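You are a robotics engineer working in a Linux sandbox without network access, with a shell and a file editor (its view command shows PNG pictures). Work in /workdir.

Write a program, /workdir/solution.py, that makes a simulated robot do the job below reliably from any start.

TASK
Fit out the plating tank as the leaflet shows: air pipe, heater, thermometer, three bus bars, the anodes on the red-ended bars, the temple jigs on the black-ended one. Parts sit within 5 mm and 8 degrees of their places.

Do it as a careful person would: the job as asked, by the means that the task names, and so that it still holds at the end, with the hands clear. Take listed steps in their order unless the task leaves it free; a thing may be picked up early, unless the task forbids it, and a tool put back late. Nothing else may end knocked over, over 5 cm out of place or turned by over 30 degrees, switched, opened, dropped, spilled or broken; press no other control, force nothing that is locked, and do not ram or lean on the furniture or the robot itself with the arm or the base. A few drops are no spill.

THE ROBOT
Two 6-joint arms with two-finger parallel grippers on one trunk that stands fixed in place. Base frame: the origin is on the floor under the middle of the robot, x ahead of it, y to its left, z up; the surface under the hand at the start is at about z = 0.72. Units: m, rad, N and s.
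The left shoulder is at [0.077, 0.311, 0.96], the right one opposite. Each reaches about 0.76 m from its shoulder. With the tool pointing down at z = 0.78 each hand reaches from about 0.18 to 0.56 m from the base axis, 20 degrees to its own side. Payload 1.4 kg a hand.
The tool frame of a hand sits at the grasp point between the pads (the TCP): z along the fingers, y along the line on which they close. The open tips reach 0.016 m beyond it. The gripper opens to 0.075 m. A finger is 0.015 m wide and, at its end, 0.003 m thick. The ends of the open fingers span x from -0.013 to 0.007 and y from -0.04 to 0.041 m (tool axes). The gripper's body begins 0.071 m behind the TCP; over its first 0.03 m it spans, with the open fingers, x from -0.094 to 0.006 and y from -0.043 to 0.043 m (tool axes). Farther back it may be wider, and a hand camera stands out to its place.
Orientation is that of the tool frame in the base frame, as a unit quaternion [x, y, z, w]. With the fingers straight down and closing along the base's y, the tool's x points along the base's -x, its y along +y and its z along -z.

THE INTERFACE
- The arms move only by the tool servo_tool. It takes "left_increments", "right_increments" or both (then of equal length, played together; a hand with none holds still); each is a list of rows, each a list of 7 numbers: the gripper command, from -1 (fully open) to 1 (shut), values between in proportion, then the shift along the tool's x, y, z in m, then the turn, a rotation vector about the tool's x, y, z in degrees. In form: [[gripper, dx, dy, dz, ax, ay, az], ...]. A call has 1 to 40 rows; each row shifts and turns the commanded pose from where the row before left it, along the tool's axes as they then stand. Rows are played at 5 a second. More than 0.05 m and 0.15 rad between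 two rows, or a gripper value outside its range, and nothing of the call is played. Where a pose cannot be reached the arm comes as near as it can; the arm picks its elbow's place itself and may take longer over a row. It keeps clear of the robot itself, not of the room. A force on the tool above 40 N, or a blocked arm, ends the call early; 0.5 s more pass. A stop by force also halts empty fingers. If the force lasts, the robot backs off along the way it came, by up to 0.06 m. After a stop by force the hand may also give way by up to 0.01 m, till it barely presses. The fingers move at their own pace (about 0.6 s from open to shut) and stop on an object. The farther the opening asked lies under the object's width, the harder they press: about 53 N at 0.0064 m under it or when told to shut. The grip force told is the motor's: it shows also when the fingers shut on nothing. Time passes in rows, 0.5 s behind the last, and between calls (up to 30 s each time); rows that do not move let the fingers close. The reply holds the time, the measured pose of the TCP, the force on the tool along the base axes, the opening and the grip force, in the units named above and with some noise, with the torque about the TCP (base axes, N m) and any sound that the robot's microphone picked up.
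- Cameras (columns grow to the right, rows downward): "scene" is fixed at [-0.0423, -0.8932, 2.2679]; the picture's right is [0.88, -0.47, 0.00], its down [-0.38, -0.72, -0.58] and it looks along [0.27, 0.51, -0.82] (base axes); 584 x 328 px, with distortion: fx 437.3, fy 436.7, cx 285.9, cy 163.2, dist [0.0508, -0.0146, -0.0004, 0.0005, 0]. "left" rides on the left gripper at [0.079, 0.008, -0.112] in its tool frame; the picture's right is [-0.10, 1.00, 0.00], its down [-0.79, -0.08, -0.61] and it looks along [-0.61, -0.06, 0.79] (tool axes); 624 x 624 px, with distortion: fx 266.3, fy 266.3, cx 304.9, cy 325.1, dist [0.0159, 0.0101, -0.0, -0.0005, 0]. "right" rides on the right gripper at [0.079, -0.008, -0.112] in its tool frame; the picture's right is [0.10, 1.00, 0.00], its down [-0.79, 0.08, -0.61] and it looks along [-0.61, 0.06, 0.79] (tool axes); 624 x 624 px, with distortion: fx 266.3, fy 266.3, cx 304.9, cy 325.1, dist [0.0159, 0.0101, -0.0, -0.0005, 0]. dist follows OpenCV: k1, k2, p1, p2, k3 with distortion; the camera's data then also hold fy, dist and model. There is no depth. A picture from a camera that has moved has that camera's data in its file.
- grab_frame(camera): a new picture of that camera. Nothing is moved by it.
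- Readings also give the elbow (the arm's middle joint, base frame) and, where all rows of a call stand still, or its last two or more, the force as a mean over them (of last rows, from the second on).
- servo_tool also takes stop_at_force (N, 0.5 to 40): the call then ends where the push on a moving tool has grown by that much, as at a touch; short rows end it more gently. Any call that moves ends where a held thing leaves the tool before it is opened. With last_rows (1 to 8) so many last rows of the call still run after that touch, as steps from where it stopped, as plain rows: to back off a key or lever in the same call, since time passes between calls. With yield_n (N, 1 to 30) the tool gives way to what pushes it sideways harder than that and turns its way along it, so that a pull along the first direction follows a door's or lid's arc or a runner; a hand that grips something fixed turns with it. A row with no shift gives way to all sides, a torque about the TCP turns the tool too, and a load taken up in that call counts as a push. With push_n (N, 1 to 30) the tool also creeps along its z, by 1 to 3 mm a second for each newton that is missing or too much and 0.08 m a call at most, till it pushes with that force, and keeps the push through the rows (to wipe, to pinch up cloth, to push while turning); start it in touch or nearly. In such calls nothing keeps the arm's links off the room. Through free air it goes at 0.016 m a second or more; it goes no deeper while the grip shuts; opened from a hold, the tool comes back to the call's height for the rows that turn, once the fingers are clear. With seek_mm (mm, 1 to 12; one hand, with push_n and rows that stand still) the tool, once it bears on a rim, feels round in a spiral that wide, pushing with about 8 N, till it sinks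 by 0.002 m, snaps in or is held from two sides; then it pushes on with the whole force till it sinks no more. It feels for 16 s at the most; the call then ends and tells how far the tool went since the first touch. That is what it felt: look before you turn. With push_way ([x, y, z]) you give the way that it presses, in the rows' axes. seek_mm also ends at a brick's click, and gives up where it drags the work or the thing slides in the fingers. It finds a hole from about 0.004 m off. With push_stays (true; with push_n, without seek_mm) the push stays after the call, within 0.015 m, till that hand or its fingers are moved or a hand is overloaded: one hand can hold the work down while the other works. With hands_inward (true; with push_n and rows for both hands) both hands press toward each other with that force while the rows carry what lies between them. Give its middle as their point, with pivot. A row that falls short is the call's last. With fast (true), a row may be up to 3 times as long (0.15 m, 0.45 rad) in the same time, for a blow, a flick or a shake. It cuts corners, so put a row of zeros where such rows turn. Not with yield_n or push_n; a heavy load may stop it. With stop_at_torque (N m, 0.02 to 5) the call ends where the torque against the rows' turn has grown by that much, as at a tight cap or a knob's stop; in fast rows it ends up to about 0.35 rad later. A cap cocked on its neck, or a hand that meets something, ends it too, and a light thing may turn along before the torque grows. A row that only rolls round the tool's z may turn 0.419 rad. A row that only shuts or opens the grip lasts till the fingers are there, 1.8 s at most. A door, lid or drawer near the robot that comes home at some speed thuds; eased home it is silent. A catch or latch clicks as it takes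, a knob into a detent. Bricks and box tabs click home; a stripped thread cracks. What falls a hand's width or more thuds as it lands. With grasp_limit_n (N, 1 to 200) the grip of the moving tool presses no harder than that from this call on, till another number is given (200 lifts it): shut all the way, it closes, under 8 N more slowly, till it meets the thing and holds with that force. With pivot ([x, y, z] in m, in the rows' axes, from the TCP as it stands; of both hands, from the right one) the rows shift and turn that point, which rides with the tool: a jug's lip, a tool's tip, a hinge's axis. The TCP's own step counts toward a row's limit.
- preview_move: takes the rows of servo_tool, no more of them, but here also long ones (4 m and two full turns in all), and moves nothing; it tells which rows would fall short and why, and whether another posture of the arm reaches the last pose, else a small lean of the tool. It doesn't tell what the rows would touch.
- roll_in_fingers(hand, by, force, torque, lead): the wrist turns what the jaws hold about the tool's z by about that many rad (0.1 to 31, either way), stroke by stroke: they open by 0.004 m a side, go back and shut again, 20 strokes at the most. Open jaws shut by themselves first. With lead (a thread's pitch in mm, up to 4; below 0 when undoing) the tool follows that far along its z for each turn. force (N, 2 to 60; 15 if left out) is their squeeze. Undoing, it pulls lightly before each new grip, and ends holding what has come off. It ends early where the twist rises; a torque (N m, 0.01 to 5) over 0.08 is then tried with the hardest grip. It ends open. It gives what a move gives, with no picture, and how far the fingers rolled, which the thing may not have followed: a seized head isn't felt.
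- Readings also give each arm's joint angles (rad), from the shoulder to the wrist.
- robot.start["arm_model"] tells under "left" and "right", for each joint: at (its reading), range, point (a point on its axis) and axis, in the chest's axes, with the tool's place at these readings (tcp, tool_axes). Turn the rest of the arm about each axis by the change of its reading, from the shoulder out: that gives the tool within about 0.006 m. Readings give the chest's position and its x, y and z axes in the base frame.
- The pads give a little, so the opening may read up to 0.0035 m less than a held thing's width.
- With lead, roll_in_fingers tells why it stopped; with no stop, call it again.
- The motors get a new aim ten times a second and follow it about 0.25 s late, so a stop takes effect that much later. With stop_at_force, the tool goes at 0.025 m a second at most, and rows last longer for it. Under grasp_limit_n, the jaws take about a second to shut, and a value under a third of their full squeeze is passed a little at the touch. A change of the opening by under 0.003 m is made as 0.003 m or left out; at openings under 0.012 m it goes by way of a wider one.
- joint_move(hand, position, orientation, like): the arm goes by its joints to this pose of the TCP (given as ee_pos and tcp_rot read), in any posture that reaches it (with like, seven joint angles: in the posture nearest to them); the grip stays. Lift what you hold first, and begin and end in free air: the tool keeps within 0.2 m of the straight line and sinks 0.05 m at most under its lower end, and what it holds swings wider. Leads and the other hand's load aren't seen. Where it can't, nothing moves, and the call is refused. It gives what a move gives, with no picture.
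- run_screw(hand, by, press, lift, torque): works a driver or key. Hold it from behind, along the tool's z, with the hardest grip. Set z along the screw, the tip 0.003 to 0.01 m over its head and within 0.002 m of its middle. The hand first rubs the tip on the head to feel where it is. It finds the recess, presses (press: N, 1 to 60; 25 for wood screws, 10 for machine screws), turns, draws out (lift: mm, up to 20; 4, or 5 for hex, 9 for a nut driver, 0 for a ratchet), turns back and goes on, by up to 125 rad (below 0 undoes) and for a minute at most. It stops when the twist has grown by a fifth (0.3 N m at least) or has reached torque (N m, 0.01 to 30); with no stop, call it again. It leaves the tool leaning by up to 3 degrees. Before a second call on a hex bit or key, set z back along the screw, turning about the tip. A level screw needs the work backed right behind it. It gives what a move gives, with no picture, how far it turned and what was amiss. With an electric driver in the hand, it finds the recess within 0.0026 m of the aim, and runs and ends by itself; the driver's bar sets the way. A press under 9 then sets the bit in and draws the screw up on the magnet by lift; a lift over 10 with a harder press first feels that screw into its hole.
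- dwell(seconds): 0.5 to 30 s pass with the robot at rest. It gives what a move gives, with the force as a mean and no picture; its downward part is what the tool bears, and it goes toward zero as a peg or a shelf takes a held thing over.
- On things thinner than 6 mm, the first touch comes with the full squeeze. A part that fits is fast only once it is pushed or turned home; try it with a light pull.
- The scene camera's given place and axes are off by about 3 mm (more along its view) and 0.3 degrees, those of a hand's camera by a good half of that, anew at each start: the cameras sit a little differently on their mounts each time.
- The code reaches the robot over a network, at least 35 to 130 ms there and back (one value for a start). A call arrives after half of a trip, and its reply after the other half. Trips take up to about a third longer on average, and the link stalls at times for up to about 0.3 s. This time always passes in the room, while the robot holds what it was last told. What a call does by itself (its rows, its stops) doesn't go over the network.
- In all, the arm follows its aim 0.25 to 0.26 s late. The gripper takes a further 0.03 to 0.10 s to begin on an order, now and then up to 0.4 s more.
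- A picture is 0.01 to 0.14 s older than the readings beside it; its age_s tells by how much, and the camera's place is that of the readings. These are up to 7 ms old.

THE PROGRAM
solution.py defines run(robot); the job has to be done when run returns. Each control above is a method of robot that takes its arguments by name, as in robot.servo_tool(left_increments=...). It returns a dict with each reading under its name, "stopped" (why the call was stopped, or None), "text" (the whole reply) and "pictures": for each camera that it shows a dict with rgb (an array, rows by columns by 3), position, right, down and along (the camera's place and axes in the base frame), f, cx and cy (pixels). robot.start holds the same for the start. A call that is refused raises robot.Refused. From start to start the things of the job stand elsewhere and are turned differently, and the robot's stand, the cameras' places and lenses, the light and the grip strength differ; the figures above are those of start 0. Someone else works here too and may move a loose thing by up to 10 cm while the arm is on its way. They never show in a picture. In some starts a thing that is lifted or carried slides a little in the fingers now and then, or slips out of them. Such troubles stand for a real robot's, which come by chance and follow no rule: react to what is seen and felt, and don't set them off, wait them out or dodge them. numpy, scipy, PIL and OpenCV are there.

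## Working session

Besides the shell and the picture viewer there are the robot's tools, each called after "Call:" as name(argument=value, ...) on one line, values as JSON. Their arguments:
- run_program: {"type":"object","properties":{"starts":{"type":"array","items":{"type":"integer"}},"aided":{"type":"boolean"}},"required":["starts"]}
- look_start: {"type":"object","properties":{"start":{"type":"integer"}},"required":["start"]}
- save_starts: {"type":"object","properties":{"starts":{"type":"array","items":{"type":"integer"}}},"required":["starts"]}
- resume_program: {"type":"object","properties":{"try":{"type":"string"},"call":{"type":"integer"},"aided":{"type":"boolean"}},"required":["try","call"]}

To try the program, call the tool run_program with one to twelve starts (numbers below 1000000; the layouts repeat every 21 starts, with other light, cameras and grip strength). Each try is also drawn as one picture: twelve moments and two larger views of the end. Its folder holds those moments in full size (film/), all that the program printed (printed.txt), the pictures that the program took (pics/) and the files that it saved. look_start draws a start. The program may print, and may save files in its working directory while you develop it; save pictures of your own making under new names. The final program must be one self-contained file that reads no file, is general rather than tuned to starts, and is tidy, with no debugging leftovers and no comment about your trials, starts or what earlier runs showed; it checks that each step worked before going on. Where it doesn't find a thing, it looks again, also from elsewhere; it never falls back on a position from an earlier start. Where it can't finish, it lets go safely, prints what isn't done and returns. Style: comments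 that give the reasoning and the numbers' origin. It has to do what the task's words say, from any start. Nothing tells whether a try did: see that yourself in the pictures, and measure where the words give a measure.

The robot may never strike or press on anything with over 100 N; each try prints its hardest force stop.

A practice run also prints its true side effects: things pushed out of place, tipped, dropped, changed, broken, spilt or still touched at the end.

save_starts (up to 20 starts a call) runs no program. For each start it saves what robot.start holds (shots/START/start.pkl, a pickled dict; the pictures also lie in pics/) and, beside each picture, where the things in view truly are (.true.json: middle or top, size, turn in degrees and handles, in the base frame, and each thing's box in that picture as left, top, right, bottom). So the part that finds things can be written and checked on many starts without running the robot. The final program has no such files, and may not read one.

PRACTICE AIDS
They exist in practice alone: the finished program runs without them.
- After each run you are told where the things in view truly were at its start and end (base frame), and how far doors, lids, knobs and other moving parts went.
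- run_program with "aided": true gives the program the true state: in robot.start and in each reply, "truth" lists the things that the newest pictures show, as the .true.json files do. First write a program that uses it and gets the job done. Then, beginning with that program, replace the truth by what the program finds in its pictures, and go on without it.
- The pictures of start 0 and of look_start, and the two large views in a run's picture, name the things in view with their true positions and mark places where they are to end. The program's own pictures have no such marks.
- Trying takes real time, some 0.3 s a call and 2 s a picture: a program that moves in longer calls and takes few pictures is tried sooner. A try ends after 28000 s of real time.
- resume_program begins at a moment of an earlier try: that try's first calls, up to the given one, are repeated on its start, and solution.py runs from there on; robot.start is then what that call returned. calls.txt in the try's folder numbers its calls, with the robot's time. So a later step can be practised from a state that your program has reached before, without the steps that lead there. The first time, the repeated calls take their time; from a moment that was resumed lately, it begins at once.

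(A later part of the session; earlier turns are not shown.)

```bash
cd /workdir && diff -rq src dev/src_v9; ls src dev runs | head -120; wc -l src/*.py; cat dev/build.sh
```

```text
dev:
all17.sh
b64.sh
ba.py
build.sh
ed.py
explore1.py
explore2.py
explore3.py
j2.py
joints.py
jt.py
kin.py
layouts.py
lib.py
lib_a.py
listing.py
listing2.py
models.py
raw.py
rec.py
replay.py
seq.py
seqall.sh
seqstat.py
show.py
snap.py
src_v1
src_v2
src_v3
src_v4
src_v5
src_v6
src_v7
src_v8
src_v9
t1.py
t10.py
t11.py
t12.py
t13.py
t14.py
t15.py
t16.py
t17.py
t18.py
t19.py
t2.py
t20.py
t21.py
t22.py
t23.py
t24.py
t25.py
t26.py
t27.py
t28.py
t3.py
t30.py
t31.py
t32.py
t33.py
t34.py
t35.py
t36.py
t37.py
t4.py
t40.py
t41.py
t42.py
t43.py
t44.py
t45.py
t5.py
t50.py
t51.py
t52.py
t53.py
t54.py
t55.py
t56.py
t57.py
t58.py
t59.py
t6.py
t60.py
t61.py
t62.py
t63.py
t64.py
t65.py
t7.py
t8.py
t9.py
tr.sh
truth.py
txt.py
viz.py
x_bars.py
x_drop.py
x_drop2.py
x_early.py
x_hooks.py
x_id.py
x_id2.py
x_id3.py
x_joint.py
x_joint2.py
x_run.py
x_survey.py
x_trace.py
zoom.py

runs:
030_start42
030_start45
030_start49
030_start52
030_start57
030_start97
    15 src/00_header.py
   229 src/10_geometry.py
   126 src/20_models.py
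    98 src/25_kinds.py
   238 src/30_vision.py
    72 src/40_linkage.py
   172 src/50_belief.py
   185 src/55_arm.py
   310 src/60_scene.py
    92 src/65_hunt.py
   122 src/70_planner.py
   377 src/80_job.py
  2036 total
cd /workdir; python3 - "$@" <<'P'
import glob,sys
parts=[open(f).read().strip('\n') for f in sorted(glob.glob('src/*.py'))]
parts=[parts[0]+'\n\n'+parts[1]]+parts[2:]  # header
open('dev/lib.py','w').write('\n\n\n'.join(parts)+'\n')
extra=[open(f).read() for f in sys.argv[1:] if f!='final']
if sys.argv[1:]: open('solution.py','w').write('\n\n\n'.join(parts+extra)+'\n')
P
```

```bash
cd /workdir && bash dev/build.sh final && sed -n 1,480p solution.py
```

```text
"""Fits out the plating tank as its leaflet shows.

The order is the leaflet's: air pipe, heater, thermometer, the three bus bars (red, black,
red), four anodes on the red-ended bars and two jigs on the black-ended one.

The parts fit to about a millimetre, but the hands truly lie millimetres and degrees from
where they are read. So every fine move is made by sight: edge models of all things are
fitted to the hand cameras' pictures, which show the part in the hand and its seat at once.
Each step is looked at before the next begins. A thing that has been moved, has slid in the
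fingers or has fallen is looked for again and taken afresh.

The file reads from the bottom up: Job has the steps, Planner chooses hands, grips and ways,
Scene and Hunt find and measure things, Arm moves, and Belief keeps what is known.
Poses are 4 x 4 matrices in metres. Plain lengths are in mm and plain angles in degrees,
unless a comment says otherwise."""

import collections
import contextlib
import functools
import itertools

import cv2
import numpy as np
from scipy.linalg import block_diag
from scipy.spatial import ConvexHull, cKDTree
from scipy.spatial.transform import Rotation

MM = 1e-3
TABLE = 0.72


# ---------------------------------------------------------------- rigid poses

def pose(R=np.eye(3), p=(0, 0, 0)):
    M = np.eye(4)
    M[:3, :3], M[:3, 3] = R, p
    return M


def shift(x=0.0, y=0.0, z=0.0):
    """A pure shift, in millimetres."""
    return pose(p=np.array([x, y, z]) * MM)


def rot(vector):
    return cv2.Rodrigues(np.asarray(vector, float))[0]


def rotvec(R):
    return Rotation.from_matrix(R[:3, :3]).as_rotvec()


def turn(axis, degrees):
    """A pure turn about 'x', 'y' or 'z'."""
    return pose(rot(np.eye(3)["xyz".index(axis)] * np.radians(degrees)))


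def inv(M):
    return pose(M[:3, :3].T, -M[:3, :3].T @ M[:3, 3])


def apply(M, points):
    return np.asarray(points) @ M[:3, :3].T + M[:3, 3]


def unit(v):
    return v / np.maximum(np.linalg.norm(v, axis=-1, keepdims=True), 1e-12)


def screw(x):
    """The pose reached by the small motion x = (shift, turn); for one motion or many."""
    v, w = x[..., :3], x[..., 3:]
    M = np.zeros(x.shape[:-1] + (4, 4))
    M[..., :3, :3], M[..., 3, 3] = Rotation.from_rotvec(w).as_matrix(), 1
    M[..., :3, 3] = v + np.cross(w, v / 2 + np.cross(w, v) / 6)
    return M


def adjoint(M):
    """The matrix that takes a small motion from M's own frame to the frame outside."""
    A = np.kron(np.eye(2), M[:3, :3])
    A[:3, 3:] = np.cross(M[:3, 3], M[:3, :3].T).T
    return A


def between(A, B, share):
    """The pose that share of the straight way from A to B."""
    D = inv(A) @ B
    return A @ pose(rot(share * rotvec(D)), share * D[:3, 3])


def slack(x, y, z, about_x, about_y, about_z):
    """Standard deviations of a pose, given in mm and degrees."""
    return np.r_[np.array([x, y, z]) * MM, np.radians([about_x, about_y, about_z])]


def table_slack(place, yaw):
    """The same, for a thing that stands flat on the table."""
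    return slack(place, place, 0.1, 0.1, 0.1, yaw)


def angle_between(A, B):
    return np.degrees(np.linalg.norm(rotvec(A[:3, :3].T @ B[:3, :3])))


def distance(A, B):
    return np.linalg.norm(A[:3, 3] - B[:3, 3])


def yaw_of(M):
    return np.degrees(np.arctan2(M[1, 0], M[0, 0]))


def on_table(x, y, yaw):
    return pose(p=(x, y, TABLE)) @ turn("z", yaw)


# --------------------------------------------------------------------- shapes

class Solid:
    """The convex hull of some points (mm), with sample points along its edges.

    A sample is (point, tangent, radius, two face normals). Its radius is zero on a
    crease; on a cylinder it is the signed way from the axis out to the outline."""

    def __init__(self, points, creases=True):
        self.corners = np.array(points, float) * MM
        planes = ConvexHull(self.corners).equations
        first = [i for i, p in enumerate(planes) if (planes[:i, :3] @ p[:3] < 1 - 1e-7).all()]
        self.planes = planes[first]
        self.samples = []
        if creases:
            on = np.abs(self.corners @ self.planes[:, :3].T + self.planes[:, 3]) < 1e-7
            for i, j in itertools.combinations(range(len(on)), 2):
                faces = self.planes[on[i] & on[j], :3]
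                if len(faces) == 2:
                    self.samples += line(points[i], points[j], 0, *faces)


def line(a, b, radius=0, n1=(0, 0, 0), n2=(0, 0, 0), step=2.5):
    a, b = np.array(a, float), np.array(b, float)
    count = max(1, int(np.linalg.norm(b - a) / step + 0.37))
    return [np.r_[(a + (b - a) * (k + 0.5) / count) * MM, unit(b - a), radius * MM, n1, n2]
            for k in range(count)]


def spokes(axis, count):
    e1 = unit(np.cross(axis, np.eye(3)[np.argmin(np.abs(axis) + [0, 0.01, 0.02])]))
    t = np.arange(count)[:, None] * 2 * np.pi / count
    return np.cos(t) * e1 + np.sin(t) * np.cross(axis, e1)


def circle(centre, radius, axis=(0, 0, 1)):
    return [np.r_[(np.array(centre) + radius * e) * MM, np.cross(axis, e), np.zeros(7)]
            for e in spokes(np.array(axis, float), max(10, int(2.6 * radius + 0.37)))]


def ball(centre, radius):
    """Outline samples of a sphere: from any side, some of them make up its lower half."""
    return [np.r_[np.array(centre) * MM, unit(e + [0, 0, rise]), radius * MM, np.zeros(6)]
            for rise in (-0.8, 0, 0.8) for e in spokes(np.array([0, 0, 1.0]), 6)]


def box(x, y, z, creases=True):
    return Solid(list(itertools.product(x, y, z)), creases)


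def prism(x, outline, creases=True):
    """An outline in (y, z), drawn out from x[0] to x[1]."""
    return Solid([(a, y, z) for a in x for y, z in outline], creases)


def rod(a, b, radius, rims=""):
    a, b = np.array(a, float), np.array(b, float)
    axis = unit(b - a)
    solid = Solid([end + radius * e for end in (a, b) for e in spokes(axis, 10)], False)
    solid.samples = line(a, b, radius) + line(a, b, -radius)
    if "a" in rims:
        solid.samples += circle(a, radius, -axis)
    if "b" in rims:
        solid.samples += circle(b, radius, axis)
    return solid


class Shape:
    """A union of solids, plus marks (edge samples that belong to no solid), less upright holes (x, y, radius)."""

    def __init__(self, solids, marks=(), holes=()):
        self.solids, self.holes = solids, np.array(holes) * MM
        self.planes = np.tile([0, 0, 1.0, -1e3], (len(solids), 12, 1))
        for row, solid in zip(self.planes, solids):
            row[:len(solid.planes)] = solid.planes
        self.centres = np.array([s.corners.mean(0) for s in solids])
        self.radii = np.array([np.linalg.norm(s.corners - c, axis=1).max()
                               for s, c in zip(solids, self.centres)])
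        self.corners = np.vstack([s.corners for s in solids])
        samples = np.array([x for s in solids for x in s.samples] + list(marks)).reshape(-1, 13)
        # A seam between two flush solids is no edge. Of the four quadrants round
        # a true edge, one (convex) or three (concave) are filled.
        p, n1, n2 = samples[:, :3], samples[:, 7:10], samples[:, 10:]
        a, b = unit(n1 - n2), unit(n1 + n2)
        side1 = unit(n1 - n2 * (n1 * n2).sum(1, keepdims=True)) - 0.3 * n2
        side2 = unit(n2 - n1 * (n1 * n2).sum(1, keepdims=True)) - 0.3 * n1
        filled = sum((self.depth(p + 0.2 * MM * d) < 0).astype(int) for d in (side1, side2, b))
        self.samples = samples[(filled % 2 == 0) | ~a.any(1), :7]
        self.probes = np.vstack([samples[::2, [0, 1, 2, 6]], np.c_[self.corners, 0 * self.corners[:, 0]]])
        self.low, self.high = self.corners.min(0), self.corners.max(0)
        self.centre, self.size = (self.low + self.high) / 2, np.linalg.norm(self.high - self.low) / 2

    def depth(self, points):
        """A lower bound of each point's distance from the shape; below zero inside."""
        planes = self.planes.transpose(1, 0, 2).reshape(-1, 4)
        d = planes[:, :3] @ points.T + planes[:, 3:]
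        d = d.reshape(12, len(self.solids), len(points)).max(0).min(0)
        for x, y, radius in self.holes:
            d = np.maximum(d, radius - np.hypot(points[:, 0] - x, points[:, 1] - y))
        return d

    def hides(self, eye, points, grow=-0.25 * MM):
        """Which of the points this shape hides from the eye (all in its own frame)."""
        rays, to = points - eye, self.centres - eye
        t = np.clip(rays @ to.T / (rays * rays).sum(1, keepdims=True), 0, 1)
        miss = (to * to).sum(1) - 2 * t * (rays @ to.T) + t * t * (rays * rays).sum(1, keepdims=True)
        i, s = np.nonzero(miss < (self.radii + abs(grow)) ** 2)
        slope = np.einsum("nfk,nk->nf", self.planes[s, :, :3], rays[i])
        t = -(self.planes[..., :3] @ eye + self.planes[..., 3] - grow)[s] / np.where(slope == 0, 1e-12, slope)
        enter = np.where(slope < 0, t, 0).max(1)
        leave = np.where(slope >= 0, t, 1).min(1)
        hidden = np.zeros(len(points), bool)
        hidden[i[np.maximum(enter, 0) < np.minimum(leave, 1)]] = True
        return hidden


def clearance(these, those, enough=20 * MM):
    """The narrowest gap between two lists of (shape, pose), counted up to enough."""
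    least = enough
    for (a, A), (b, B) in itertools.product(these, those):
        if np.linalg.norm(apply(A, a.centre) - apply(B, b.centre)) > a.size + b.size + least:
            continue
        for probe, solid, M in ((a, b, inv(B) @ A), (b, a, inv(A) @ B)):
            points, radius = apply(M, probe.probes[:, :3]), np.abs(probe.probes[:, 3])
            near = np.maximum(solid.low - points, points - solid.high).max(1) < least + radius
            if near.any():
                least = min(least, (solid.depth(points[near]) - radius[near]).min())
    return least


# --------------------------------------------------------- models of the things
#
# All sizes are in mm. They were measured by fitting these very models to hand-camera
# pictures from many sides, and are good to about 0.3 mm. In every thing's own frame x
# runs along its long side to the robot's right, y away from the robot and z up.

def both(low, high):
    """A range and its mirror image."""
    return (low, high), (-low, -high)


def tank_shape():
    """Walls with three chamfered notches at each end, two sockets, six studs on the floor."""
    solids, holes = [box((-125, 125), (-75, 75), (0, 7.8))], [(-111, 26, 6.7), (111, 26, 3.4)]
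    for s in (-1, 1):
        end = (s * 125, s * 133)
        solids += [box((-125, 125), (s * 75, s * 83), (0, 118)), box(end, (-83, 83), (0, 110)),
                   box((s * 99, s * 125), (15, 36.8), (102, 118))]
        for t in (-1, 1):
            for outline in ([(3.6, 110), (3.6, 116), (5.6, 118), (42.4, 118), (44.4, 116), (44.4, 110)],
                            [(51.6, 110), (51.6, 116), (53.6, 118), (83, 118), (83, 110)]):
                solids.append(prism(end, [(t * y, z) for y, z in outline]))
        stud = [(0, 7.8), (0, 12.8), (3.5, 17.7), (7, 17.7), (7, 7.8)]
        solids += [prism((x - 6, x + 6), [(s * (30.3 + a), z) for a, z in stud]) for x in (-50, 50)]
        solids.append(Solid([(s * (86.2 + a), y, z) for y in (-8, 8) for a, z in stud]))
    return Shape(solids, [mark for x, y, radius in holes for mark in circle((x, y, 118), radius)], holes)


def stand_shape(half_length):
    """Two rails, as thick as a bus bar, on four posts."""
    post = half_length - 7.5
    solids = [box((-half_length, half_length), (-59.7, 59.7), (0, 11.5))]
    for y in (-35, 35):
        solids.append(box((-post, post), (y - 3, y + 3), (102.4, 117.5)))
        solids += [box(x, (y - 7.7, y + 7.7), (11.5, 119.7)) for x in both(post, half_length - 0.2)]
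    return Shape(solids)


def holder_shape():
    solids = [box((-54.8, 54.8), (-29.8, 29.8), (0, 11.6)), box((-47.3, 47.3), (-15.8, 15.8), (82.1, 103.7))]
    solids += [box(x, (-15.8, 15.8), (11.6, 103.7)) for x in both(47.3, 54.8)]
    return Shape(solids, holes=[(-25, 0, 6.7), (25, 0, 3.4)])


def rest_shape():
    solids = [box((-104, 104), (-43.7, 43.7), (0, 4.6))]
    for x in both(96, 104):
        solids.append(box(x, (-43.7, 43.7), (4.6, 12.3)))
        solids += [box(x, y, (12.3, 17.9)) for y in both(5.4, 24.6) + both(35.4, 43.7)]
    return Shape(solids)


def hook(strap):
    """Tab, bridge, strap and chamfered lip. The origin is where the bridge rests on a bar."""
    x = (-8.9, 8.9)
    return [box(x, (-2.8, 2.8), (3, 27.8)), box(x, (-6.9, 6.9), (0, 3)), box(x, (4, 6.9), (-strap, 0)),
            prism(x, [(-4, 0), (-6.9, 0), (-6.9, -13.6), (-4, -8.8)])]


def upright(low, high, radius, rims="", x=0, y=0):
    return rod((x, y, low), (x, y, high), radius, rims)


def pipe_shape():
    """A flat loop, its origin under the middle, and a riser with a collar."""
    runs = [(-80, 24, 80, 24), (-108, -24, 80, -24), (-80, -24, -80, 24), (80, -24, 80, 24)]
    riser = [(5.1, 118.8, 4.9, ""), (118.8, 142, 7.9, "ab"), (142, 154.3, 3.5, "b")]
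    return Shape([rod((a, b, 5.1), (c, d, 5.1), 4.9) for a, b, c, d in runs]
                 + [upright(*piece, x=-108, y=-24) for piece in riser])


def bar_shape(hook_place=None):
    """A flat bar with end caps. Two white rings, 25 mm apart, mark each hook's place."""
    solids = [box((-136, 136), (-2.9, 2.9), (-7.7, 7.7))]
    solids += [box(x, (-5.6, 5.6), (-9.3, 9.3)) for x in both(136, 159.3)]
    ring, marks = [(-3.1, -7.7), (-3.1, 7.9), (3.1, 7.9), (3.1, -7.7)], []
    for s, edge in itertools.product((-1, 1), (-13.5, -11.5, 11.5, 13.5) if hook_place else ()):
        for a, b, step in zip(ring, ring[1:], (4, 1, 4)):
            marks += line((s * hook_place + edge, *a), (s * hook_place + edge, *b), step=step)
    return Shape(solids, marks)


def finger_shape(s):
    """A wedge with a straight edge on the camera's side, and its slide. The pad stands out to y = 0."""
    tip, middle, root = ([(x, s * y, z) for x in (back, 6) for y in (1.2, thick)]
                         for z, back, thick in ((16, -5, 3), (-30, -33, 12), (-62, -62, 23)))
    return Shape([Solid(tip + middle), Solid(middle + root),
                  box((-92, 8), (-s * 35, s * 23), (-74, -66)), box((-92, 8), (s * 1.2, s * 23), (-66, -61))])


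TANK = tank_shape()
ANODE_STAND = stand_shape(82)
JIG_STAND = stand_shape(74)
HOLDER = holder_shape()
BAR_REST = rest_shape()
PIPE = pipe_shape()
HEATER = Shape([upright(0, 29.6, 11.9, "ab"), upright(29.6, 36, 6.9, "b"), upright(-80, 0, 5.9)],
               ball((0, 0, -80), 5.9))
THERMOMETER = Shape([upright(0, 14, 7.8, "a"), upright(14, 27.8, 13.3, "ab"), upright(-83.3, 0, 2.7)],
                    ball((0, 0, -83.3), 2.7))
BAR, RED_BAR, BLACK_BAR = bar_shape(), bar_shape(50), bar_shape(60)
ANODE = Shape(hook(46) + [box((-24.8, 24.8), (6.9, 11.9), (-93.8, -24))])
JIG = Shape(hook(93.6) + [box((-52, 52), (6.9, 8.9), (z - 2, z + 2)) for z in (-40, -56, -72, -88)])

# The hand, in the tool frame: fingers, body with motor and wrist, camera on its stick.
FINGERS = finger_shape(1), finger_shape(-1)
PALM = Shape([box((-94, 9), (-44, 44), (-90, -71)), rod((-44, 0, -90), (-44, 0, -200), 31)])
CAMERA = Shape([rod((-15, 0, -125), (79, 0, -118), 12), box((66, 99), (-21, 21), (-135, -104))])
LIMB = Shape([rod((-20, 0, 0), (280, 0, 0), 38)])  # upper arm or forearm

# The furniture, in the base frame: the table, the leaflet on its bench at the back, and
# the shelf that carries the robot's arms, with the berth that the robot gives it.
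FURNITURE = Shape([box((280, 950), (-750, 600), (680, 720)), box((685, 950), (-320, 180), (720, 845)),
                   Solid([(x, y, z) for y in (-290, 150) for x, z in ((690, 840), (950, 840), (885, 1110))]),
                   box((-50, 178), (-430, 430), (850, 895))])


def hand_shapes(tool, opening):
    return [(PALM, tool), (FINGERS[0], tool @ shift(y=opening / 2)), (FINGERS[1], tool @ shift(y=-opening / 2))]


def hand_at(point, azimuth, tilt):
    """The tool at a point (mm), its fingers leaning from straight down toward the azimuth.

    The fingers close level, and the camera is on the side that they point away from."""
    return shift(*point) @ turn("z", azimuth) @ turn("y", 180 - tilt)


# ------------------------------------------------- how each part is handled

JAW_ROOM = 16  # mm by which the open fingers are wider than what they take

# Ways to take a part: tool poses in its frame, the width that the pads meet, how far they open
# for it, and the turn that the part makes as they close.
Holds = collections.namedtuple("Holds", "grips width opening skew", defaults=[np.eye(4)])


class Kind:
    """Lengths are in mm, in the part's own frame.

    The pads close on width at point, from one of the azimuths. way_out leads from the
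    seat up into free air and way_in back down. Their rows are (u, v, height, step): a
    place to stop at and the length of the steps that lead there. u counts away from the
    fixture's middle. tips are the points that have to be right on the way. Let go, the
    part tilts by hang and has so much play in its seat. Where the reach is short, it may
    lean toward the robot by one of the leans, about a point pivots[n] below it at stop n."""

    def __init__(self, point, width, azimuths, way_out, way_in, tips, play, hang=0, leans=(0,), pivots=()):
        self.point, self.width, self.tips = np.array(point) * MM, width, np.array(tips) * MM
        self.way_out, self.way_in = way_out, way_in
        self.play, self.hang, self.leans, self.pivots = play, hang, leans, pivots
        self.alike = [np.eye(4)]  # the turns after which the part looks the same
        usual = [hand_at(point, azimuth, tilt) for azimuth in azimuths for tilt in range(10, 58, 3)]
        # A part that has fallen may have to be taken at any tilt, off the pads' middle, or by the fingertips alone.
        odd = [hand_at(point, azimuth, tilt) @ shift(x, 0, z) for x in (0, -5, 5) for z in (0, -6, -11)
               for azimuth in azimuths for tilt in range(-90, 91, 10)]
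        self.holds, self.odd_holds = ([Holds(np.array(grips), width, width + JAW_ROOM)] for grips in (usual, odd))

    def by_corners(self, width):
        """Whether a grip so wide has the part by edges or corners, between which it can roll."""
        return width > self.width + 3

    def opened(self, width):
        """How far the fingers open to let go. Round a bar's edges, the lower one is close to the tank's wall."""
        return width + (JAW_ROOM / 2 if self.by_corners(width) else JAW_ROOM)


def straight(*stops):
    return [(0, 0, height, step) for height, step in stops]


def rod_kind(width):
    """Heater and thermometer reach 86 mm into holes with under a millimetre to spare."""
    return Kind((0, 0, 21), width, range(0, 360, 10), straight((9, 3), (96, 8)),
                straight((108, 3), (93, 3), (76, 2.5), (0, 8)), [(0, 0, -85)], slack(0.5, 0.5, 0.3, 1, 1, 0.1))


def hook_kind(way_down, tip, hang, inward=0, **leaning):
    """A hook passes its bar a little behind its seat, so that strap and plate clear it. Before
    its lip, which is 14 mm long, gets there, it is drawn in until the strap touches the bar.
    It is set upright before it is lifted: aslant, lip and strap would lock on the bar."""
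    return Kind((0, 0, 21.5), 17.8, (90,), [(0, 0, 1, 7), (0, 0, 16, 4), (-inward, 1, 26, 5), (-inward, 1, 106, 12)],
                [(-inward, *stop) for stop in way_down] + [(0, -1.5, 22, 5), (0, 0, 0, 3)],
                [tip], slack(2, 0.6, 0.3, 1.3, 0.3, 1), hang, **leaning)


def bar_kind():
    """The far bar lies beyond the reach of an upright hand. Leaning, it still finds its
    notches by their chamfers, and it rights itself when let go. Its upper edge is kept
    clear of the dial and the heater's head first, its lower edge over the notches later."""
    kind = Kind((0, 0, 6), 5.8, (0, 180), straight((12, 4), (45, 12)),
                straight((45, 3), (24, 5), (16, 3), (9, 3), (0, 2.5)), [(-129, 0, -8), (129, 0, -8)],
                slack(2, 0.7, 0.3, 0.6, 0.1, 0.3), leans=range(-28, 35, 2), pivots=(-3, -2, 2, 7, 7.7))
    faces = kind.holds[0]
    kind.holds += [faces._replace(skew=turn("x", roll)) for roll in (6, 12)]  # for a tank that is very close
    kind.alike += [turn(axis, 180) for axis in "xyz"]
    # The diagonal lies at 69 degrees. A bar that has rolled over by much less is stood up by the
    # closing pads. Otherwise it is taken by its edges, and stood up by a hand that leans toward
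    # the robot; for that it may have to be turned end for end.
    kind.odd_holds += [faces._replace(opening=28, skew=turn("x", roll)) for roll in (-45, -30, -15, 15, 30, 45)]
    for roll in (70, 80, 90):
        grips = [turn("x", roll) @ hand_at((0, 0, 0), azimuth, tilt) @ shift(z=z)
                 for azimuth in (0, 180) for tilt in (0, 15, 30) for z in (0, -4, -8)]
        width = 15.4 * np.sin(np.radians(roll)) + 5.8 * np.cos(np.radians(roll))
        kind.odd_holds += [Holds(np.array(grips), width, width + JAW_ROOM, turn("z", yaw)) for yaw in (0, 180)]
    return kind


def stand_kind(u, azimuth):
    """A stand is only drawn along the table, by a free stretch of its near rail. Pushed, it would tip."""
    return Kind((u, -35, 119), 6, (azimuth,), [], straight((0, 3)), [(0, 0, 0)], slack(2, 2, 0.1, 0.1, 0.1, 1))


KINDS = {
    "anode stand": stand_kind(-4, 0),
    "jig stand": stand_kind(42, 180),
    "air pipe": Kind((-108, -24, 130), 15.8, range(0, 360, 10), straight((25, 8)),
                     straight((125, 4), (60, 12), (20, 8), (0, 3)), [(-80, -24, 0), (80, 24, 0)],
                     slack(1.2, 1.2, 0.3, 0.7, 0.3, 0.8)),
    "heater": rod_kind(23.8),
    "thermometer": rod_kind(26.6),
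    "bus bar": bar_kind(),
    "anode": hook_kind([(3.5, 110, 4), (3.5, 42, 10)], (0, 0, -10), -4.7, leans=(0, 4, 8, 12), pivots=(110,)),
    # A jig's wires would graze the heater's head or the dial: it comes down 11 mm farther in.
    "jig": hook_kind([(2, 114, 3), (2, 102, 3), (2, 86, 3), (1.5, 44, 10)], (0, 5, -50), -2.2, inward=11),
}


# --------------------------------------------------------------------- vision

BINS = 12  # edge directions, 15 degrees apart
```

```bash
cd /workdir && sed -n 480,960p solution.py
```

```text
def camera_pose(picture):
    axes = np.array([picture["right"], picture["down"], picture["along"]], float).T
    return pose(Rotation.from_matrix(axes).as_matrix(), picture["position"])


class View:
    """One undistorted picture with its edge points and the pose of its camera."""

    def __init__(self, picture):
        rgb = picture["rgb"]
        self.height, self.width = rgb.shape[:2]
        self.f = np.array([picture["f"], picture.get("fy", picture["f"])])
        self.c = np.array([picture["cx"], picture["cy"]])
        K = np.array([[self.f[0], 0, self.c[0]], [0, self.f[1], self.c[1]], [0, 0, 1]])
        mx, my = cv2.initUndistortRectifyMap(K, np.array(picture.get("dist", np.zeros(5)), float),
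                                             None, K, (self.width, self.height), cv2.CV_32FC1)
        self.rgb = cv2.remap(rgb.astype(np.float32), mx, my, cv2.INTER_CUBIC,
                             borderMode=cv2.BORDER_REPLICATE).clip(1, 255)
        self.usable = (mx > 3) & (my > 3) & (mx < self.width - 4) & (my < self.height - 4)
        self.pose = camera_pose(picture)
        self._find_edges()
        self._gaps, self._maps = None, {}

    def _find_edges(self):
        # The square root evens out the contrast of dark and bright things. Colour is
        # grainier than brightness, so it is smoothed more and counts for less.
        root = np.sqrt(self.rgb)
        grey = root @ np.float32([0.3, 0.55, 0.15])
        layers = [(grey, 0.8), (0.7 * (root[..., 0] - root[..., 1]), 1.1),
                  (0.5 * (root[..., 2] - grey), 1.1)]
        xx = yy = xy = 0
        for layer, sigma in layers:
            layer = cv2.GaussianBlur(layer, (0, 0), sigma)
            gx, gy = cv2.Scharr(layer, -1, 1, 0) / 32, cv2.Scharr(layer, -1, 0, 1) / 32
            xx, yy, xy = xx + gx * gx, yy + gy * gy, xy + gx * gy
        power = np.sqrt((xx + yy + np.hypot(xx - yy, 2 * xy)) / 2)
        angle = np.arctan2(2 * cv2.blur(xy, (3, 3)), cv2.blur(xx - yy, (3, 3))) / 2
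        nx, ny = np.cos(angle), np.sin(angle)
        x, y = np.meshgrid(np.arange(self.width, dtype=np.float32), np.arange(self.height, dtype=np.float32))
        ahead, behind = (cv2.remap(power, x + s * nx, y + s * ny, cv2.INTER_CUBIC) for s in (1, -1))
        floor = max(2.8 * np.median(power), 0.05)  # most pixels show grain alone
        peak = (power > ahead) & (power >= behind) & (power > floor) & self.usable
        off = 0.5 * (behind - ahead)[peak] / (behind + ahead - 2 * power)[peak]
        self.edge_xy = np.c_[x[peak] + off * nx[peak], y[peak] + off * ny[peak]]
        self.edge_angle = angle[peak]
        self.edge_weight = np.minimum(power[peak] / (3 * floor), 1)
        self.tree = cKDTree(self._key(self.edge_xy, self.edge_angle))

    @staticmethod
    def _key(xy, angle):
        """Place and direction as one point, so that 15 degrees count as 2.5 pixels."""
        return np.c_[xy, 5 * np.cos(2 * angle), 5 * np.sin(2 * angle)]

    def match(self, xy, normal, within):
        """For each model point: way to the nearest like edge along the normal, and its weight."""
        angle = np.arctan2(normal[:, 1], normal[:, 0])
        gap, i = self.tree.query(self._key(xy, angle), distance_upper_bound=within + 3)
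        i = np.where(np.isfinite(gap), i, 0)
        good = np.isfinite(gap) & (np.cos(2 * (self.edge_angle[i] - angle)) > 0.72)
        return ((self.edge_xy[i] - xy) * normal).sum(1), good * self.edge_weight[i]

    def forget(self, samples):
        """Disregard from now on the edges that these samples account for."""
        _, xy, normal = self.outline(samples)
        for near in self.tree.query_ball_point(self._key(xy, np.arctan2(normal[:, 1], normal[:, 0])), 2.5):
            self.edge_weight[near] = 0
        self._gaps, self._maps = None, {}

    def response(self, sigma):
        """Per direction, how near an edge is, less the local mean so that clutter earns nothing.

        The maps are large, so they are kept in bytes: gaps in quarter pixels, nearness from -127 to 127."""
        if self._gaps is None:
            x, y = np.round(self.edge_xy).astype(int).T
            self._gaps = []
            for k in range(BINS):
                near = (np.cos(2 * (self.edge_angle - k * np.pi / BINS)) > 0.88) & (self.edge_weight > 0.45)
                free = np.ones((self.height, self.width), np.uint8)
                free[y[near], x[near]] = 0
                self._gaps.append(cv2.convertScaleAbs(cv2.distanceTransform(free, cv2.DIST_L2, 3).clip(0, 99), alpha=4))
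        if sigma not in self._maps:
            bell = np.float32(127 * np.exp(-0.5 * (np.arange(256) / (4 * sigma)) ** 2))
            maps = (bell[gap] for gap in self._gaps)
            self._maps = dict([*self._maps.items()][-2:])  # the latest few will do
            self._maps[sigma] = np.array([np.int8(np.rint(m - cv2.blur(m, (41, 41))) * self.usable) for m in maps])
        return self._maps[sigma]

    def pixels(self, camera_points):
        return camera_points[..., :2] / np.maximum(camera_points[..., 2:], 1e-3) * self.f + self.c

    def project(self, points):
        return self.pixels(apply(inv(self.pose), points))

    def inside(self, xy):
        x, y = np.round(xy.clip(-1, 9999)).astype(int).T
        within = (x >= 0) & (y >= 0) & (x < self.width) & (y < self.height)
        return within & self.usable[y * within, x * within]

    def outline(self, samples):
        """Camera-frame points, their pixels and their normals, for samples (point, tangent, radius)."""
        to_camera = inv(self.pose)
        p, t = apply(to_camera, samples[:, :3]), samples[:, 3:6] @ to_camera[:3, :3].T
        p = p + samples[:, 6:7] * unit(np.cross(t, p))
        along = t[:, :2] * p[:, 2:] - p[:, :2] * t[:, 2:]
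        return p, self.pixels(p), unit(along[:, ::-1] * [-1, 1])

    def visible(self, things, others=()):
        """The edge samples of the things (shape, pose) that this view shows, in the room's frame."""
        samples = np.vstack([moved(shape.samples, M) for shape, M in things])
        p, xy, _ = self.outline(samples)
        tangent = samples[:, 3:6] @ self.pose[:3, :3]
        slant = np.linalg.norm(np.cross(tangent, unit(p)), axis=1)
        # Samples crowd together on far or foreshortened edges: keep one per 2 pixels or so.
        spacing = 2.5 * MM * slant * self.f[0] / np.maximum(p[:, 2], 1e-3)
        keep = (p[:, 2] > 0.02) & self.inside(xy) & (np.arange(len(p)) * 0.618 % 1 < spacing / 2)
        samples, points = samples[keep], apply(self.pose, p[keep])
        keep = ~self.hidden(points, things) & ~self.hidden(points, others, 0.5 * MM)
        return samples[keep]

    def hidden(self, points, things, grow=-0.25 * MM):
        hidden = np.zeros(len(points), bool)
        eye = self.pose[:3, 3]
        ways = unit(points - eye)
        for shape, M in things:
            centre = apply(M, shape.centre) - eye
            ahead = np.maximum(ways @ centre, 0)
            near = ~hidden & (centre @ centre - ahead ** 2 < shape.size ** 2)
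            if near.any():
                hidden[near] = shape.hides(apply(inv(M), eye), apply(inv(M), points[near]), grow)
        return hidden

    def hits(self, samples):
        """For each sample, how surely an edge lies within about a pixel of it: 0 to 1."""
        _, xy, normal = self.outline(samples)
        gap, weight = self.match(xy, normal, 1.5)
        return np.exp(-0.5 * (gap / 0.8) ** 2) * (weight > 0)

    def slopes(self, samples, frame):
        """Pixels and normals of the samples, and their gain along the normal per small motion of frame."""
        p, xy, normal = self.outline(samples)
        to_frame = inv(frame) @ self.pose
        pull = np.c_[normal * self.f, -(normal * (xy - self.c)).sum(1)] / p[:, 2:] @ to_frame[:3, :3].T
        return xy, normal, np.c_[pull, np.cross(apply(to_frame, p), pull)]

    def fit(self, groups, frames, spread, x, scale):
        """Move each frame so that its group of samples lies on edges.

        spread is the covariance of all the motions beforehand, x a guess at them that is good
        to scale pixels. Returns the motions, their covariance, and the moved groups."""
        prior, local = np.linalg.inv(spread), [moved(samples, inv(M)) for samples, M in zip(groups, frames)]
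        for scale in [s for s in (6, 3, 1.5) if s < 2 * scale] + [0.7]:
            for _ in range(5):
                poses = frames @ screw(x.reshape(-1, 6))
                groups = [moved(samples, M) for samples, M in zip(local, poses)]
                xy, normal, J = zip(*map(self.slopes, groups, poses))
                (gap, weight), J = self.match(np.vstack(xy), np.vstack(normal), 2.5 * scale), block_diag(*J)
                # Neighbouring samples share their errors, so each counts for a fifth.
                weight = 0.2 * weight / (1 + (gap / scale) ** 2) ** 2 / scale ** 2
                information = J.T * weight @ J + prior
                step = np.linalg.solve(information, J.T @ (weight * gap) - prior @ x)
                x = x + step
                if np.abs(J @ step).max() < 0.1 * scale:
                    break
        return x, np.linalg.inv(information), groups

    def guesses(self, samples, frame, spread, count, budget=6000, within=np.inf):
        """The likeliest motions of frame as (score, motion, pixels to which it is good).

        They come from a grid over 2.5 standard deviations, laid out along the motions
        that show most in the picture and as fine as the budget allows. within says to
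        how many pixels the frame's place in the picture is known already."""
        J, root = self.slopes(samples, frame)[2], np.linalg.cholesky(spread)
        axes = root @ np.linalg.eigh(root.T @ J.T @ J @ root)[1]
        # A motion may show in a few edges alone, such as the ends of a bar: go by those.
        gains, step = 0.6 * np.percentile(np.abs(J @ axes), 96, axis=0) + 1e-9, 2.0
        ranges = 1 / np.hypot(1 / gains, 1 / within)
        if ranges.max() < 1.2:
            return [(0.0, np.zeros(6), 1.5)]
        while np.prod(2 * (2.5 * ranges // step) + 1) > 2 * budget:
            step *= 1.4
        grid = np.stack(np.meshgrid(*[np.arange(-n, n + 1) for n in 2.5 * ranges // step]), -1).reshape(-1, 6)
        grid = grid[np.linalg.norm(grid * step / ranges, axis=1) < 2.7]
        motions = grid * step / gains @ axes.T
        scores = self.scores(moved(samples, inv(frame)), frame @ screw(motions), self.response(0.6 * step))
        return [(scores[i], motions[i], 0.7 * step) for i in best_apart(scores, grid, 2.5, count)]

    def fine_guesses(self, samples, frame, spread, within):
        """The same, with a finer grid round each coarse guess."""
        result = []
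        for score, x, scale in self.guesses(samples, frame, spread, 4, within=within):
            if scale > 2:
                there = frame @ screw(x)
                score, more, scale = self.guesses(moved(samples, there @ inv(frame)), there, spread, 1,
                                                  3000, 0.8 * scale)[0]
                x = x + more
            result.append((x, scale))
        return result

    def scores(self, samples, poses, maps):
        """For many poses at once, how well a thing's samples meet edges."""
        samples = samples[::len(samples) // 200 + 1]
        p = self.outline(moved(samples, poses[len(poses) // 2]))[0]
        p = apply(inv(poses[len(poses) // 2]) @ self.pose, p)
        ends = np.vstack([p, p + MM * samples[:, 3:6]])
        ends = np.c_[ends, np.ones(len(ends))].T.astype(np.float32)
        lens = np.array([[self.f[0], 0, self.c[0]], [0, self.f[1], self.c[1]], [0, 0, 1]]) @ inv(self.pose)[:3]
        result, n = [], len(p)
        for batch in np.array_split((lens @ poses).astype(np.float32), len(poses) // 500 + 1):
            x, y, z = (batch.reshape(-1, 4) @ ends).reshape(len(batch), 3, -1).transpose(1, 0, 2)
            x, y = x / z.clip(1e-3), y / z.clip(1e-3)
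            k = np.rint(np.arctan2(x[:, n:] - x[:, :n], y[:, :n] - y[:, n:]) * (BINS / np.pi)).astype(int) % BINS
            x, y = (np.rint(a[:, :n].clip(0, size - 1)).astype(int) for a, size in ((x, self.width), (y, self.height)))
            result.append(maps[k, y, x].mean(1) / 127)
        return np.concatenate(result)

    def colours(self, points, others=()):
        """The colours at those of the points that can be seen."""
        xy = self.project(points)
        x, y = np.round(xy[self.inside(xy) & ~self.hidden(points, others)]).astype(int).T
        return self.rgb[y, x]


def moved(samples, M):
    return np.c_[apply(M, samples[:, :3]), samples[:, 3:6] @ M[:3, :3].T, samples[:, 6]]


def best_apart(scores, grid, gap, count):
    """Indices of the best scores whose grid points lie at least gap apart."""
    scores, chosen = scores.copy(), []
    while len(chosen) < count and np.isfinite(scores.max()):
        chosen.append(int(scores.argmax()))
        scores[np.linalg.norm(grid - grid[chosen[-1]], axis=1) < gap] = -np.inf
    return chosen


# ----------------------------------------------------------------- kinematics

def tool_pose(reading, side):
    return pose(Rotation.from_quat(reading[side + "_tcp_rot"]).as_matrix(), reading[side + "_ee_pos"])


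class Linkage:
    """One arm in closed form. Its angles are azimuth, three pitches (down is positive),
    wrist yaw and roll; all are zero with the arm stretched out straight ahead."""

    AXES = "zyyyzx"
    JOINTS = [0, 1, 3, 4, 5, 6]  # the third of the seven listed joints is rigid
    TOOL_AXES = np.array([[0, 0, 1.0], [0, 1, 0], [-1, 0, 0]])

    def __init__(self, start, side):
        model = {key: np.array(value) for key, value in start["arm_model"][side].items()}
        chest = np.array(start["chest position"])
        point, axis = model["point"][self.JOINTS] + chest, unit(model["axis"][self.JOINTS])
        tool = pose(Rotation.from_matrix(model["tool_axes"].T).as_matrix(), model["tcp"] + chest)
        wrist = point[5] + axis[5] * ((point[4] - point[5]) @ axis[5])
        self.base = np.r_[point[0, :2], point[1, 2]]
        self.lengths = np.linalg.norm(np.diff([self.base, *point[1:4], wrist], axis=0), axis=1)
        self.wrist = apply(inv(tool), wrist)
        self.at_start = self.angles(tool)
        self.signs = np.sign((self.chain(self.at_start)[2] * axis).sum(1))
        self.zero = model["at"][self.JOINTS] - self.signs * self.at_start
        self.limits = np.sort((model["range"][self.JOINTS].T - self.zero) * self.signs, axis=0)

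    def chain(self, q):
        """The tool's pose, and a point on each joint's axis with its direction."""
        R, p, points, axes = np.eye(3), self.base, [], []
        for angle, name, length in zip(q, self.AXES, [*self.lengths, 0, 0]):
            k = "xyz".index(name)
            points.append(p)
            axes.append(R[:, k])
            R = R @ rot(np.eye(3)[k] * angle)
            p = p + length * R[:, 0]
        R = R @ self.TOOL_AXES
        return pose(R, p - R @ self.wrist), np.array(points), np.array(axes)

    def tool(self, q):
        return self.chain(q)[0]

    def jacobian(self, q):
        """Shift and turn of the tool, in base axes, for each joint."""
        tool, points, axes = self.chain(q)
        return np.vstack([np.cross(axes, tool[:3, 3] - points).T, axes.T])

    def solve(self, tools):
        """Elbow-up angles for one pose or many, and the length left before the arm is straight."""
        offset, upper, fore, link = self.lengths
        R = tools[..., :3, :3]
        x, y, z = np.moveaxis(tools[..., :3, 3] + R @ self.wrist - self.base, -1, 0)
        azimuth = np.arctan2(y, x)
        c, s = np.cos(azimuth), np.sin(azimuth)
        along = R[..., 2]
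        out, across = along[..., 0] * c + along[..., 1] * s, along[..., 1] * c - along[..., 0] * s
        pitch, yaw = np.arctan2(-along[..., 2], out), np.arcsin(across.clip(-1, 1))
        yaw_axis = np.stack([np.sin(pitch) * c, np.sin(pitch) * s, np.cos(pitch)], -1)
        roll = np.arctan2((R[..., 1] * yaw_axis).sum(-1), -(R[..., 0] * yaw_axis).sum(-1))
        r, z = np.hypot(x, y) - offset - link * np.cos(pitch), z + link * np.sin(pitch)
        span = np.hypot(r, z)
        elbow = np.arccos(((span ** 2 - upper ** 2 - fore ** 2) / (2 * upper * fore)).clip(-1, 1))
        shoulder = -np.arctan2(z, r) - np.arctan2(fore * np.sin(elbow), upper + fore * np.cos(elbow))
        return np.stack([azimuth, shoulder, elbow, pitch - shoulder - elbow, yaw, roll], -1), upper + fore - span

    def angles(self, tools):
        return self.solve(tools)[0]

    def readings(self, q):
        """The seven joint readings that belong to these angles."""
        return np.insert(self.zero + self.signs * q, 2, 0.0)


# --------------------------------------------------------------------- belief
#
# The hands lie millimetres and degrees from where the motors say, and the fits are to a
# millimetre. So one Kalman filter holds all that is uncertain: each arm's errors, the
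# camera mounts, and the pose of every thing relative to whatever carries it. A picture
# measures a thing relative to a camera and so corrects everything between the two.

class Belief:
    def __init__(self):
        self.cov, self.frames = np.zeros((0, 0)), []

    def enrol(self, frame, sigmas):
        first = len(self.cov)
        self.cov = block_diag(self.cov, np.diag(sigmas ** 2))
        self.frames.append(frame)
        return slice(first, len(self.cov))

    def spread(self, J):
        return J @ self.cov @ J.T

    def update(self, J, spread, change, narrowed):
        """Learn that J @ error, with covariance spread so far, is change with covariance narrowed."""
        gain = np.linalg.solve(spread, J @ self.cov).T
        self.cov = self.cov - gain @ (spread - narrowed) @ gain.T
        self.cov = (self.cov + self.cov.T) / 2
        for frame in self.frames:
            frame.correct(gain[frame.slot] @ change)

    def fade(self, slot, keep, root):
        """Keep that share of what is known about these errors, and add fresh ones: root's columns."""
        scale = np.ones(len(self.cov))
        scale[slot] = keep
        self.cov = self.cov * scale * scale[:, None]
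        self.cov[slot, slot] += root @ root.T

    def save(self):
        return self.cov, [(frame.parent, frame.value) for frame in self.frames]

    def restore(self, saved):
        self.cov = saved[0]
        for frame, (parent, value) in zip(self.frames, saved[1]):
            frame.parent, frame.value = parent, value


class Frame:
    """An uncertain pose (its value) relative to a parent frame, or to the base."""

    located = True

    def __init__(self, belief, parent, value, sigmas):
        self.belief, self.parent, self.value = belief, parent, value
        self.slot = belief.enrol(self, sigmas)

    @property
    def pose(self):
        return self.parent.pose @ self.value if self.parent else self.value

    def jacobian(self):
        """How this frame moves in the base frame with each error that the belief holds."""
        J = self.parent.jacobian() if self.parent else np.zeros((6, len(self.belief.cov)))
        J[:, self.slot] = adjoint(self.pose)
        return J

    def relative_to(self, other):
        """The same, for its motion against another frame and in its own axes."""
        return adjoint(inv(self.pose)) @ (self.jacobian() - other.jacobian())

    def correct(self, error):
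        self.value = self.value @ screw(error)

    def loosen(self, sigmas, axes=np.eye(4)):
        """It may have moved by so much along and about these axes, given in its own frame."""
        self.belief.fade(self.slot, 1, adjoint(axes) * sigmas)

    def assume(self, parent, value, sigmas):
        """Forget all about it and start from a guess."""
        self.parent, self.value = parent, value
        self.belief.fade(self.slot, 0, np.diag(sigmas))

    def hand_to(self, parent, turned=np.eye(4)):
        """From now on it rides on another frame, turned so about its own axes."""
        change = np.eye(len(self.belief.cov))
        change[self.slot] = adjoint(inv(turned)) @ self.relative_to(parent)
        self.belief.cov = self.belief.spread(change)
        self.parent, self.value = parent, inv(parent.pose) @ self.pose @ turned


class Links(Frame):
    """The tool's pose as the links really stand. Its value is a list of joint errors (rad):
    fixed offsets, give under gravity, and play that changes as each joint moves.

    The figures are this type of arm's, from hand-camera pictures in many postures."""

    OFFSET = np.array([0.005, 0.006, 0.005, 0.04, 0.02, 0.05])
    GIVE = np.array([0, 1.2, 1.4, 5.3, 14.7, 0]) * 1e-3  # per N m
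    GIVE_SPREAD = np.array([0.01, 0.3, 0.4, 1, 2.5, 4]) * 1e-3
    PLAY = np.array([0.003, 0.0022, 0.0015, 0.0025, 0.0025, 0.002])
    NOSE_UP = 0.95  # degrees: the readings allow for the mean sag

    def __init__(self, belief, linkage):
        shoulder = Frame(belief, None, pose(p=linkage.base) @ turn("y", -self.NOSE_UP),
                         slack(1, 1, 1, 0.17, 0.17, 0.05))
        super().__init__(belief, shoulder, np.r_[np.zeros(6), self.GIVE, np.zeros(6)],
                         np.r_[self.OFFSET, self.GIVE_SPREAD, self.PLAY])
        self.linkage, self.q = linkage, linkage.at_start
        self._terms, self._cached = self.terms(self.q), (None, None, None)
        # The readings are true in position, despite the offsets, with the tool pointing
        # down in the middle of its range.
        self.lever = linkage.jacobian(linkage.angles(hand_at((440, linkage.base[1] / MM, 850), 0, 0)))[:3]

    def terms(self, q):
        # Rough masses (kg) at elbow, wrist and gripper: their scale is part of the give.
        tool, points, axes = self.linkage.chain(q)
        torque = np.zeros(6)
        for place, mass, joints in ((points[2], 1.0, 2), (points[3], 0.6, 3), (points[4], 0.6, 4),
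                                    (apply(tool, (-0.044, 0, -0.09)), 0.7, 6)):
            torque[:joints] += (np.cross(place - points, (0, 0, -9.8 * mass)) * axes).sum(1)[:joints]
        return np.hstack([np.eye(6), np.diag(torque), np.eye(6)])

    def read(self, q):
        """Take new motor angles. Play is taken up within about a degree of travel."""
        keep = np.exp(-np.abs(q - self.q) / 0.02)
        self.q, self._terms = q, self.terms(q)
        self.shake(keep)

    def shake(self, keep=0.0, size=1.0):
        self.value = np.r_[self.value[:12], keep * self.value[12:]]
        self.belief.fade(slice(self.slot.stop - 6, self.slot.stop), keep,
                         np.diag(size * self.PLAY * np.sqrt(1 - keep ** 2)))

    @property
    def root(self):
        """Takes the linkage's own base frame to the true one."""
        return self.parent.pose @ pose(p=-self.linkage.base - self.lever @ self.value[:6])

    def chain(self):
        """The tool's true pose, and a point on each joint's axis with its direction."""
        if self._cached[0] is not self.value or self._cached[1] is not self.q:
            root, (tool, points, axes) = self.root, self.linkage.chain(self.q + self._terms @ self.value)
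            self._cached = self.value, self.q, (root @ tool, apply(root, points), axes @ root[:3, :3].T)
        return self._cached[2]

    @property
    def pose(self):
        return self.chain()[0]

    def jacobian(self):
        _, points, axes = self.chain()
        J = self.parent.jacobian()
        J[:, self.slot] = np.c_[np.cross(points, axes), axes].T @ self._terms
        J[:3, self.slot.start:self.slot.start + 6] -= self.lever
        return J

    def correct(self, error):
        self.value = self.value + error

    def motors_for(self, tool):
        """The motor angles that put the links at this pose."""
        q = self.linkage.angles(inv(self.root) @ tool)
        return q - self.terms(q - self._terms @ self.value) @ self.value

    def margin(self, tools):
        """How far the poses are inside the arm's range. A degree at a joint counts as 3 mm."""
        q, spare = self.linkage.solve(inv(self.root) @ tools)
        q = q - self.value[:6]
        room = np.minimum(q - self.linkage.limits[0], self.linkage.limits[1] - q).min(-1)
        return np.minimum(spare, 3 * MM * np.degrees(room))

    def nearest(self, q):
        """The nearest link angles that are 2 degrees inside the range, with the elbow still bent."""
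        q = q + max(0, np.radians(12) - q[2]) * np.array([0, -0.5, 1, -0.5, 0, 0])  # this keeps the hand's place
```

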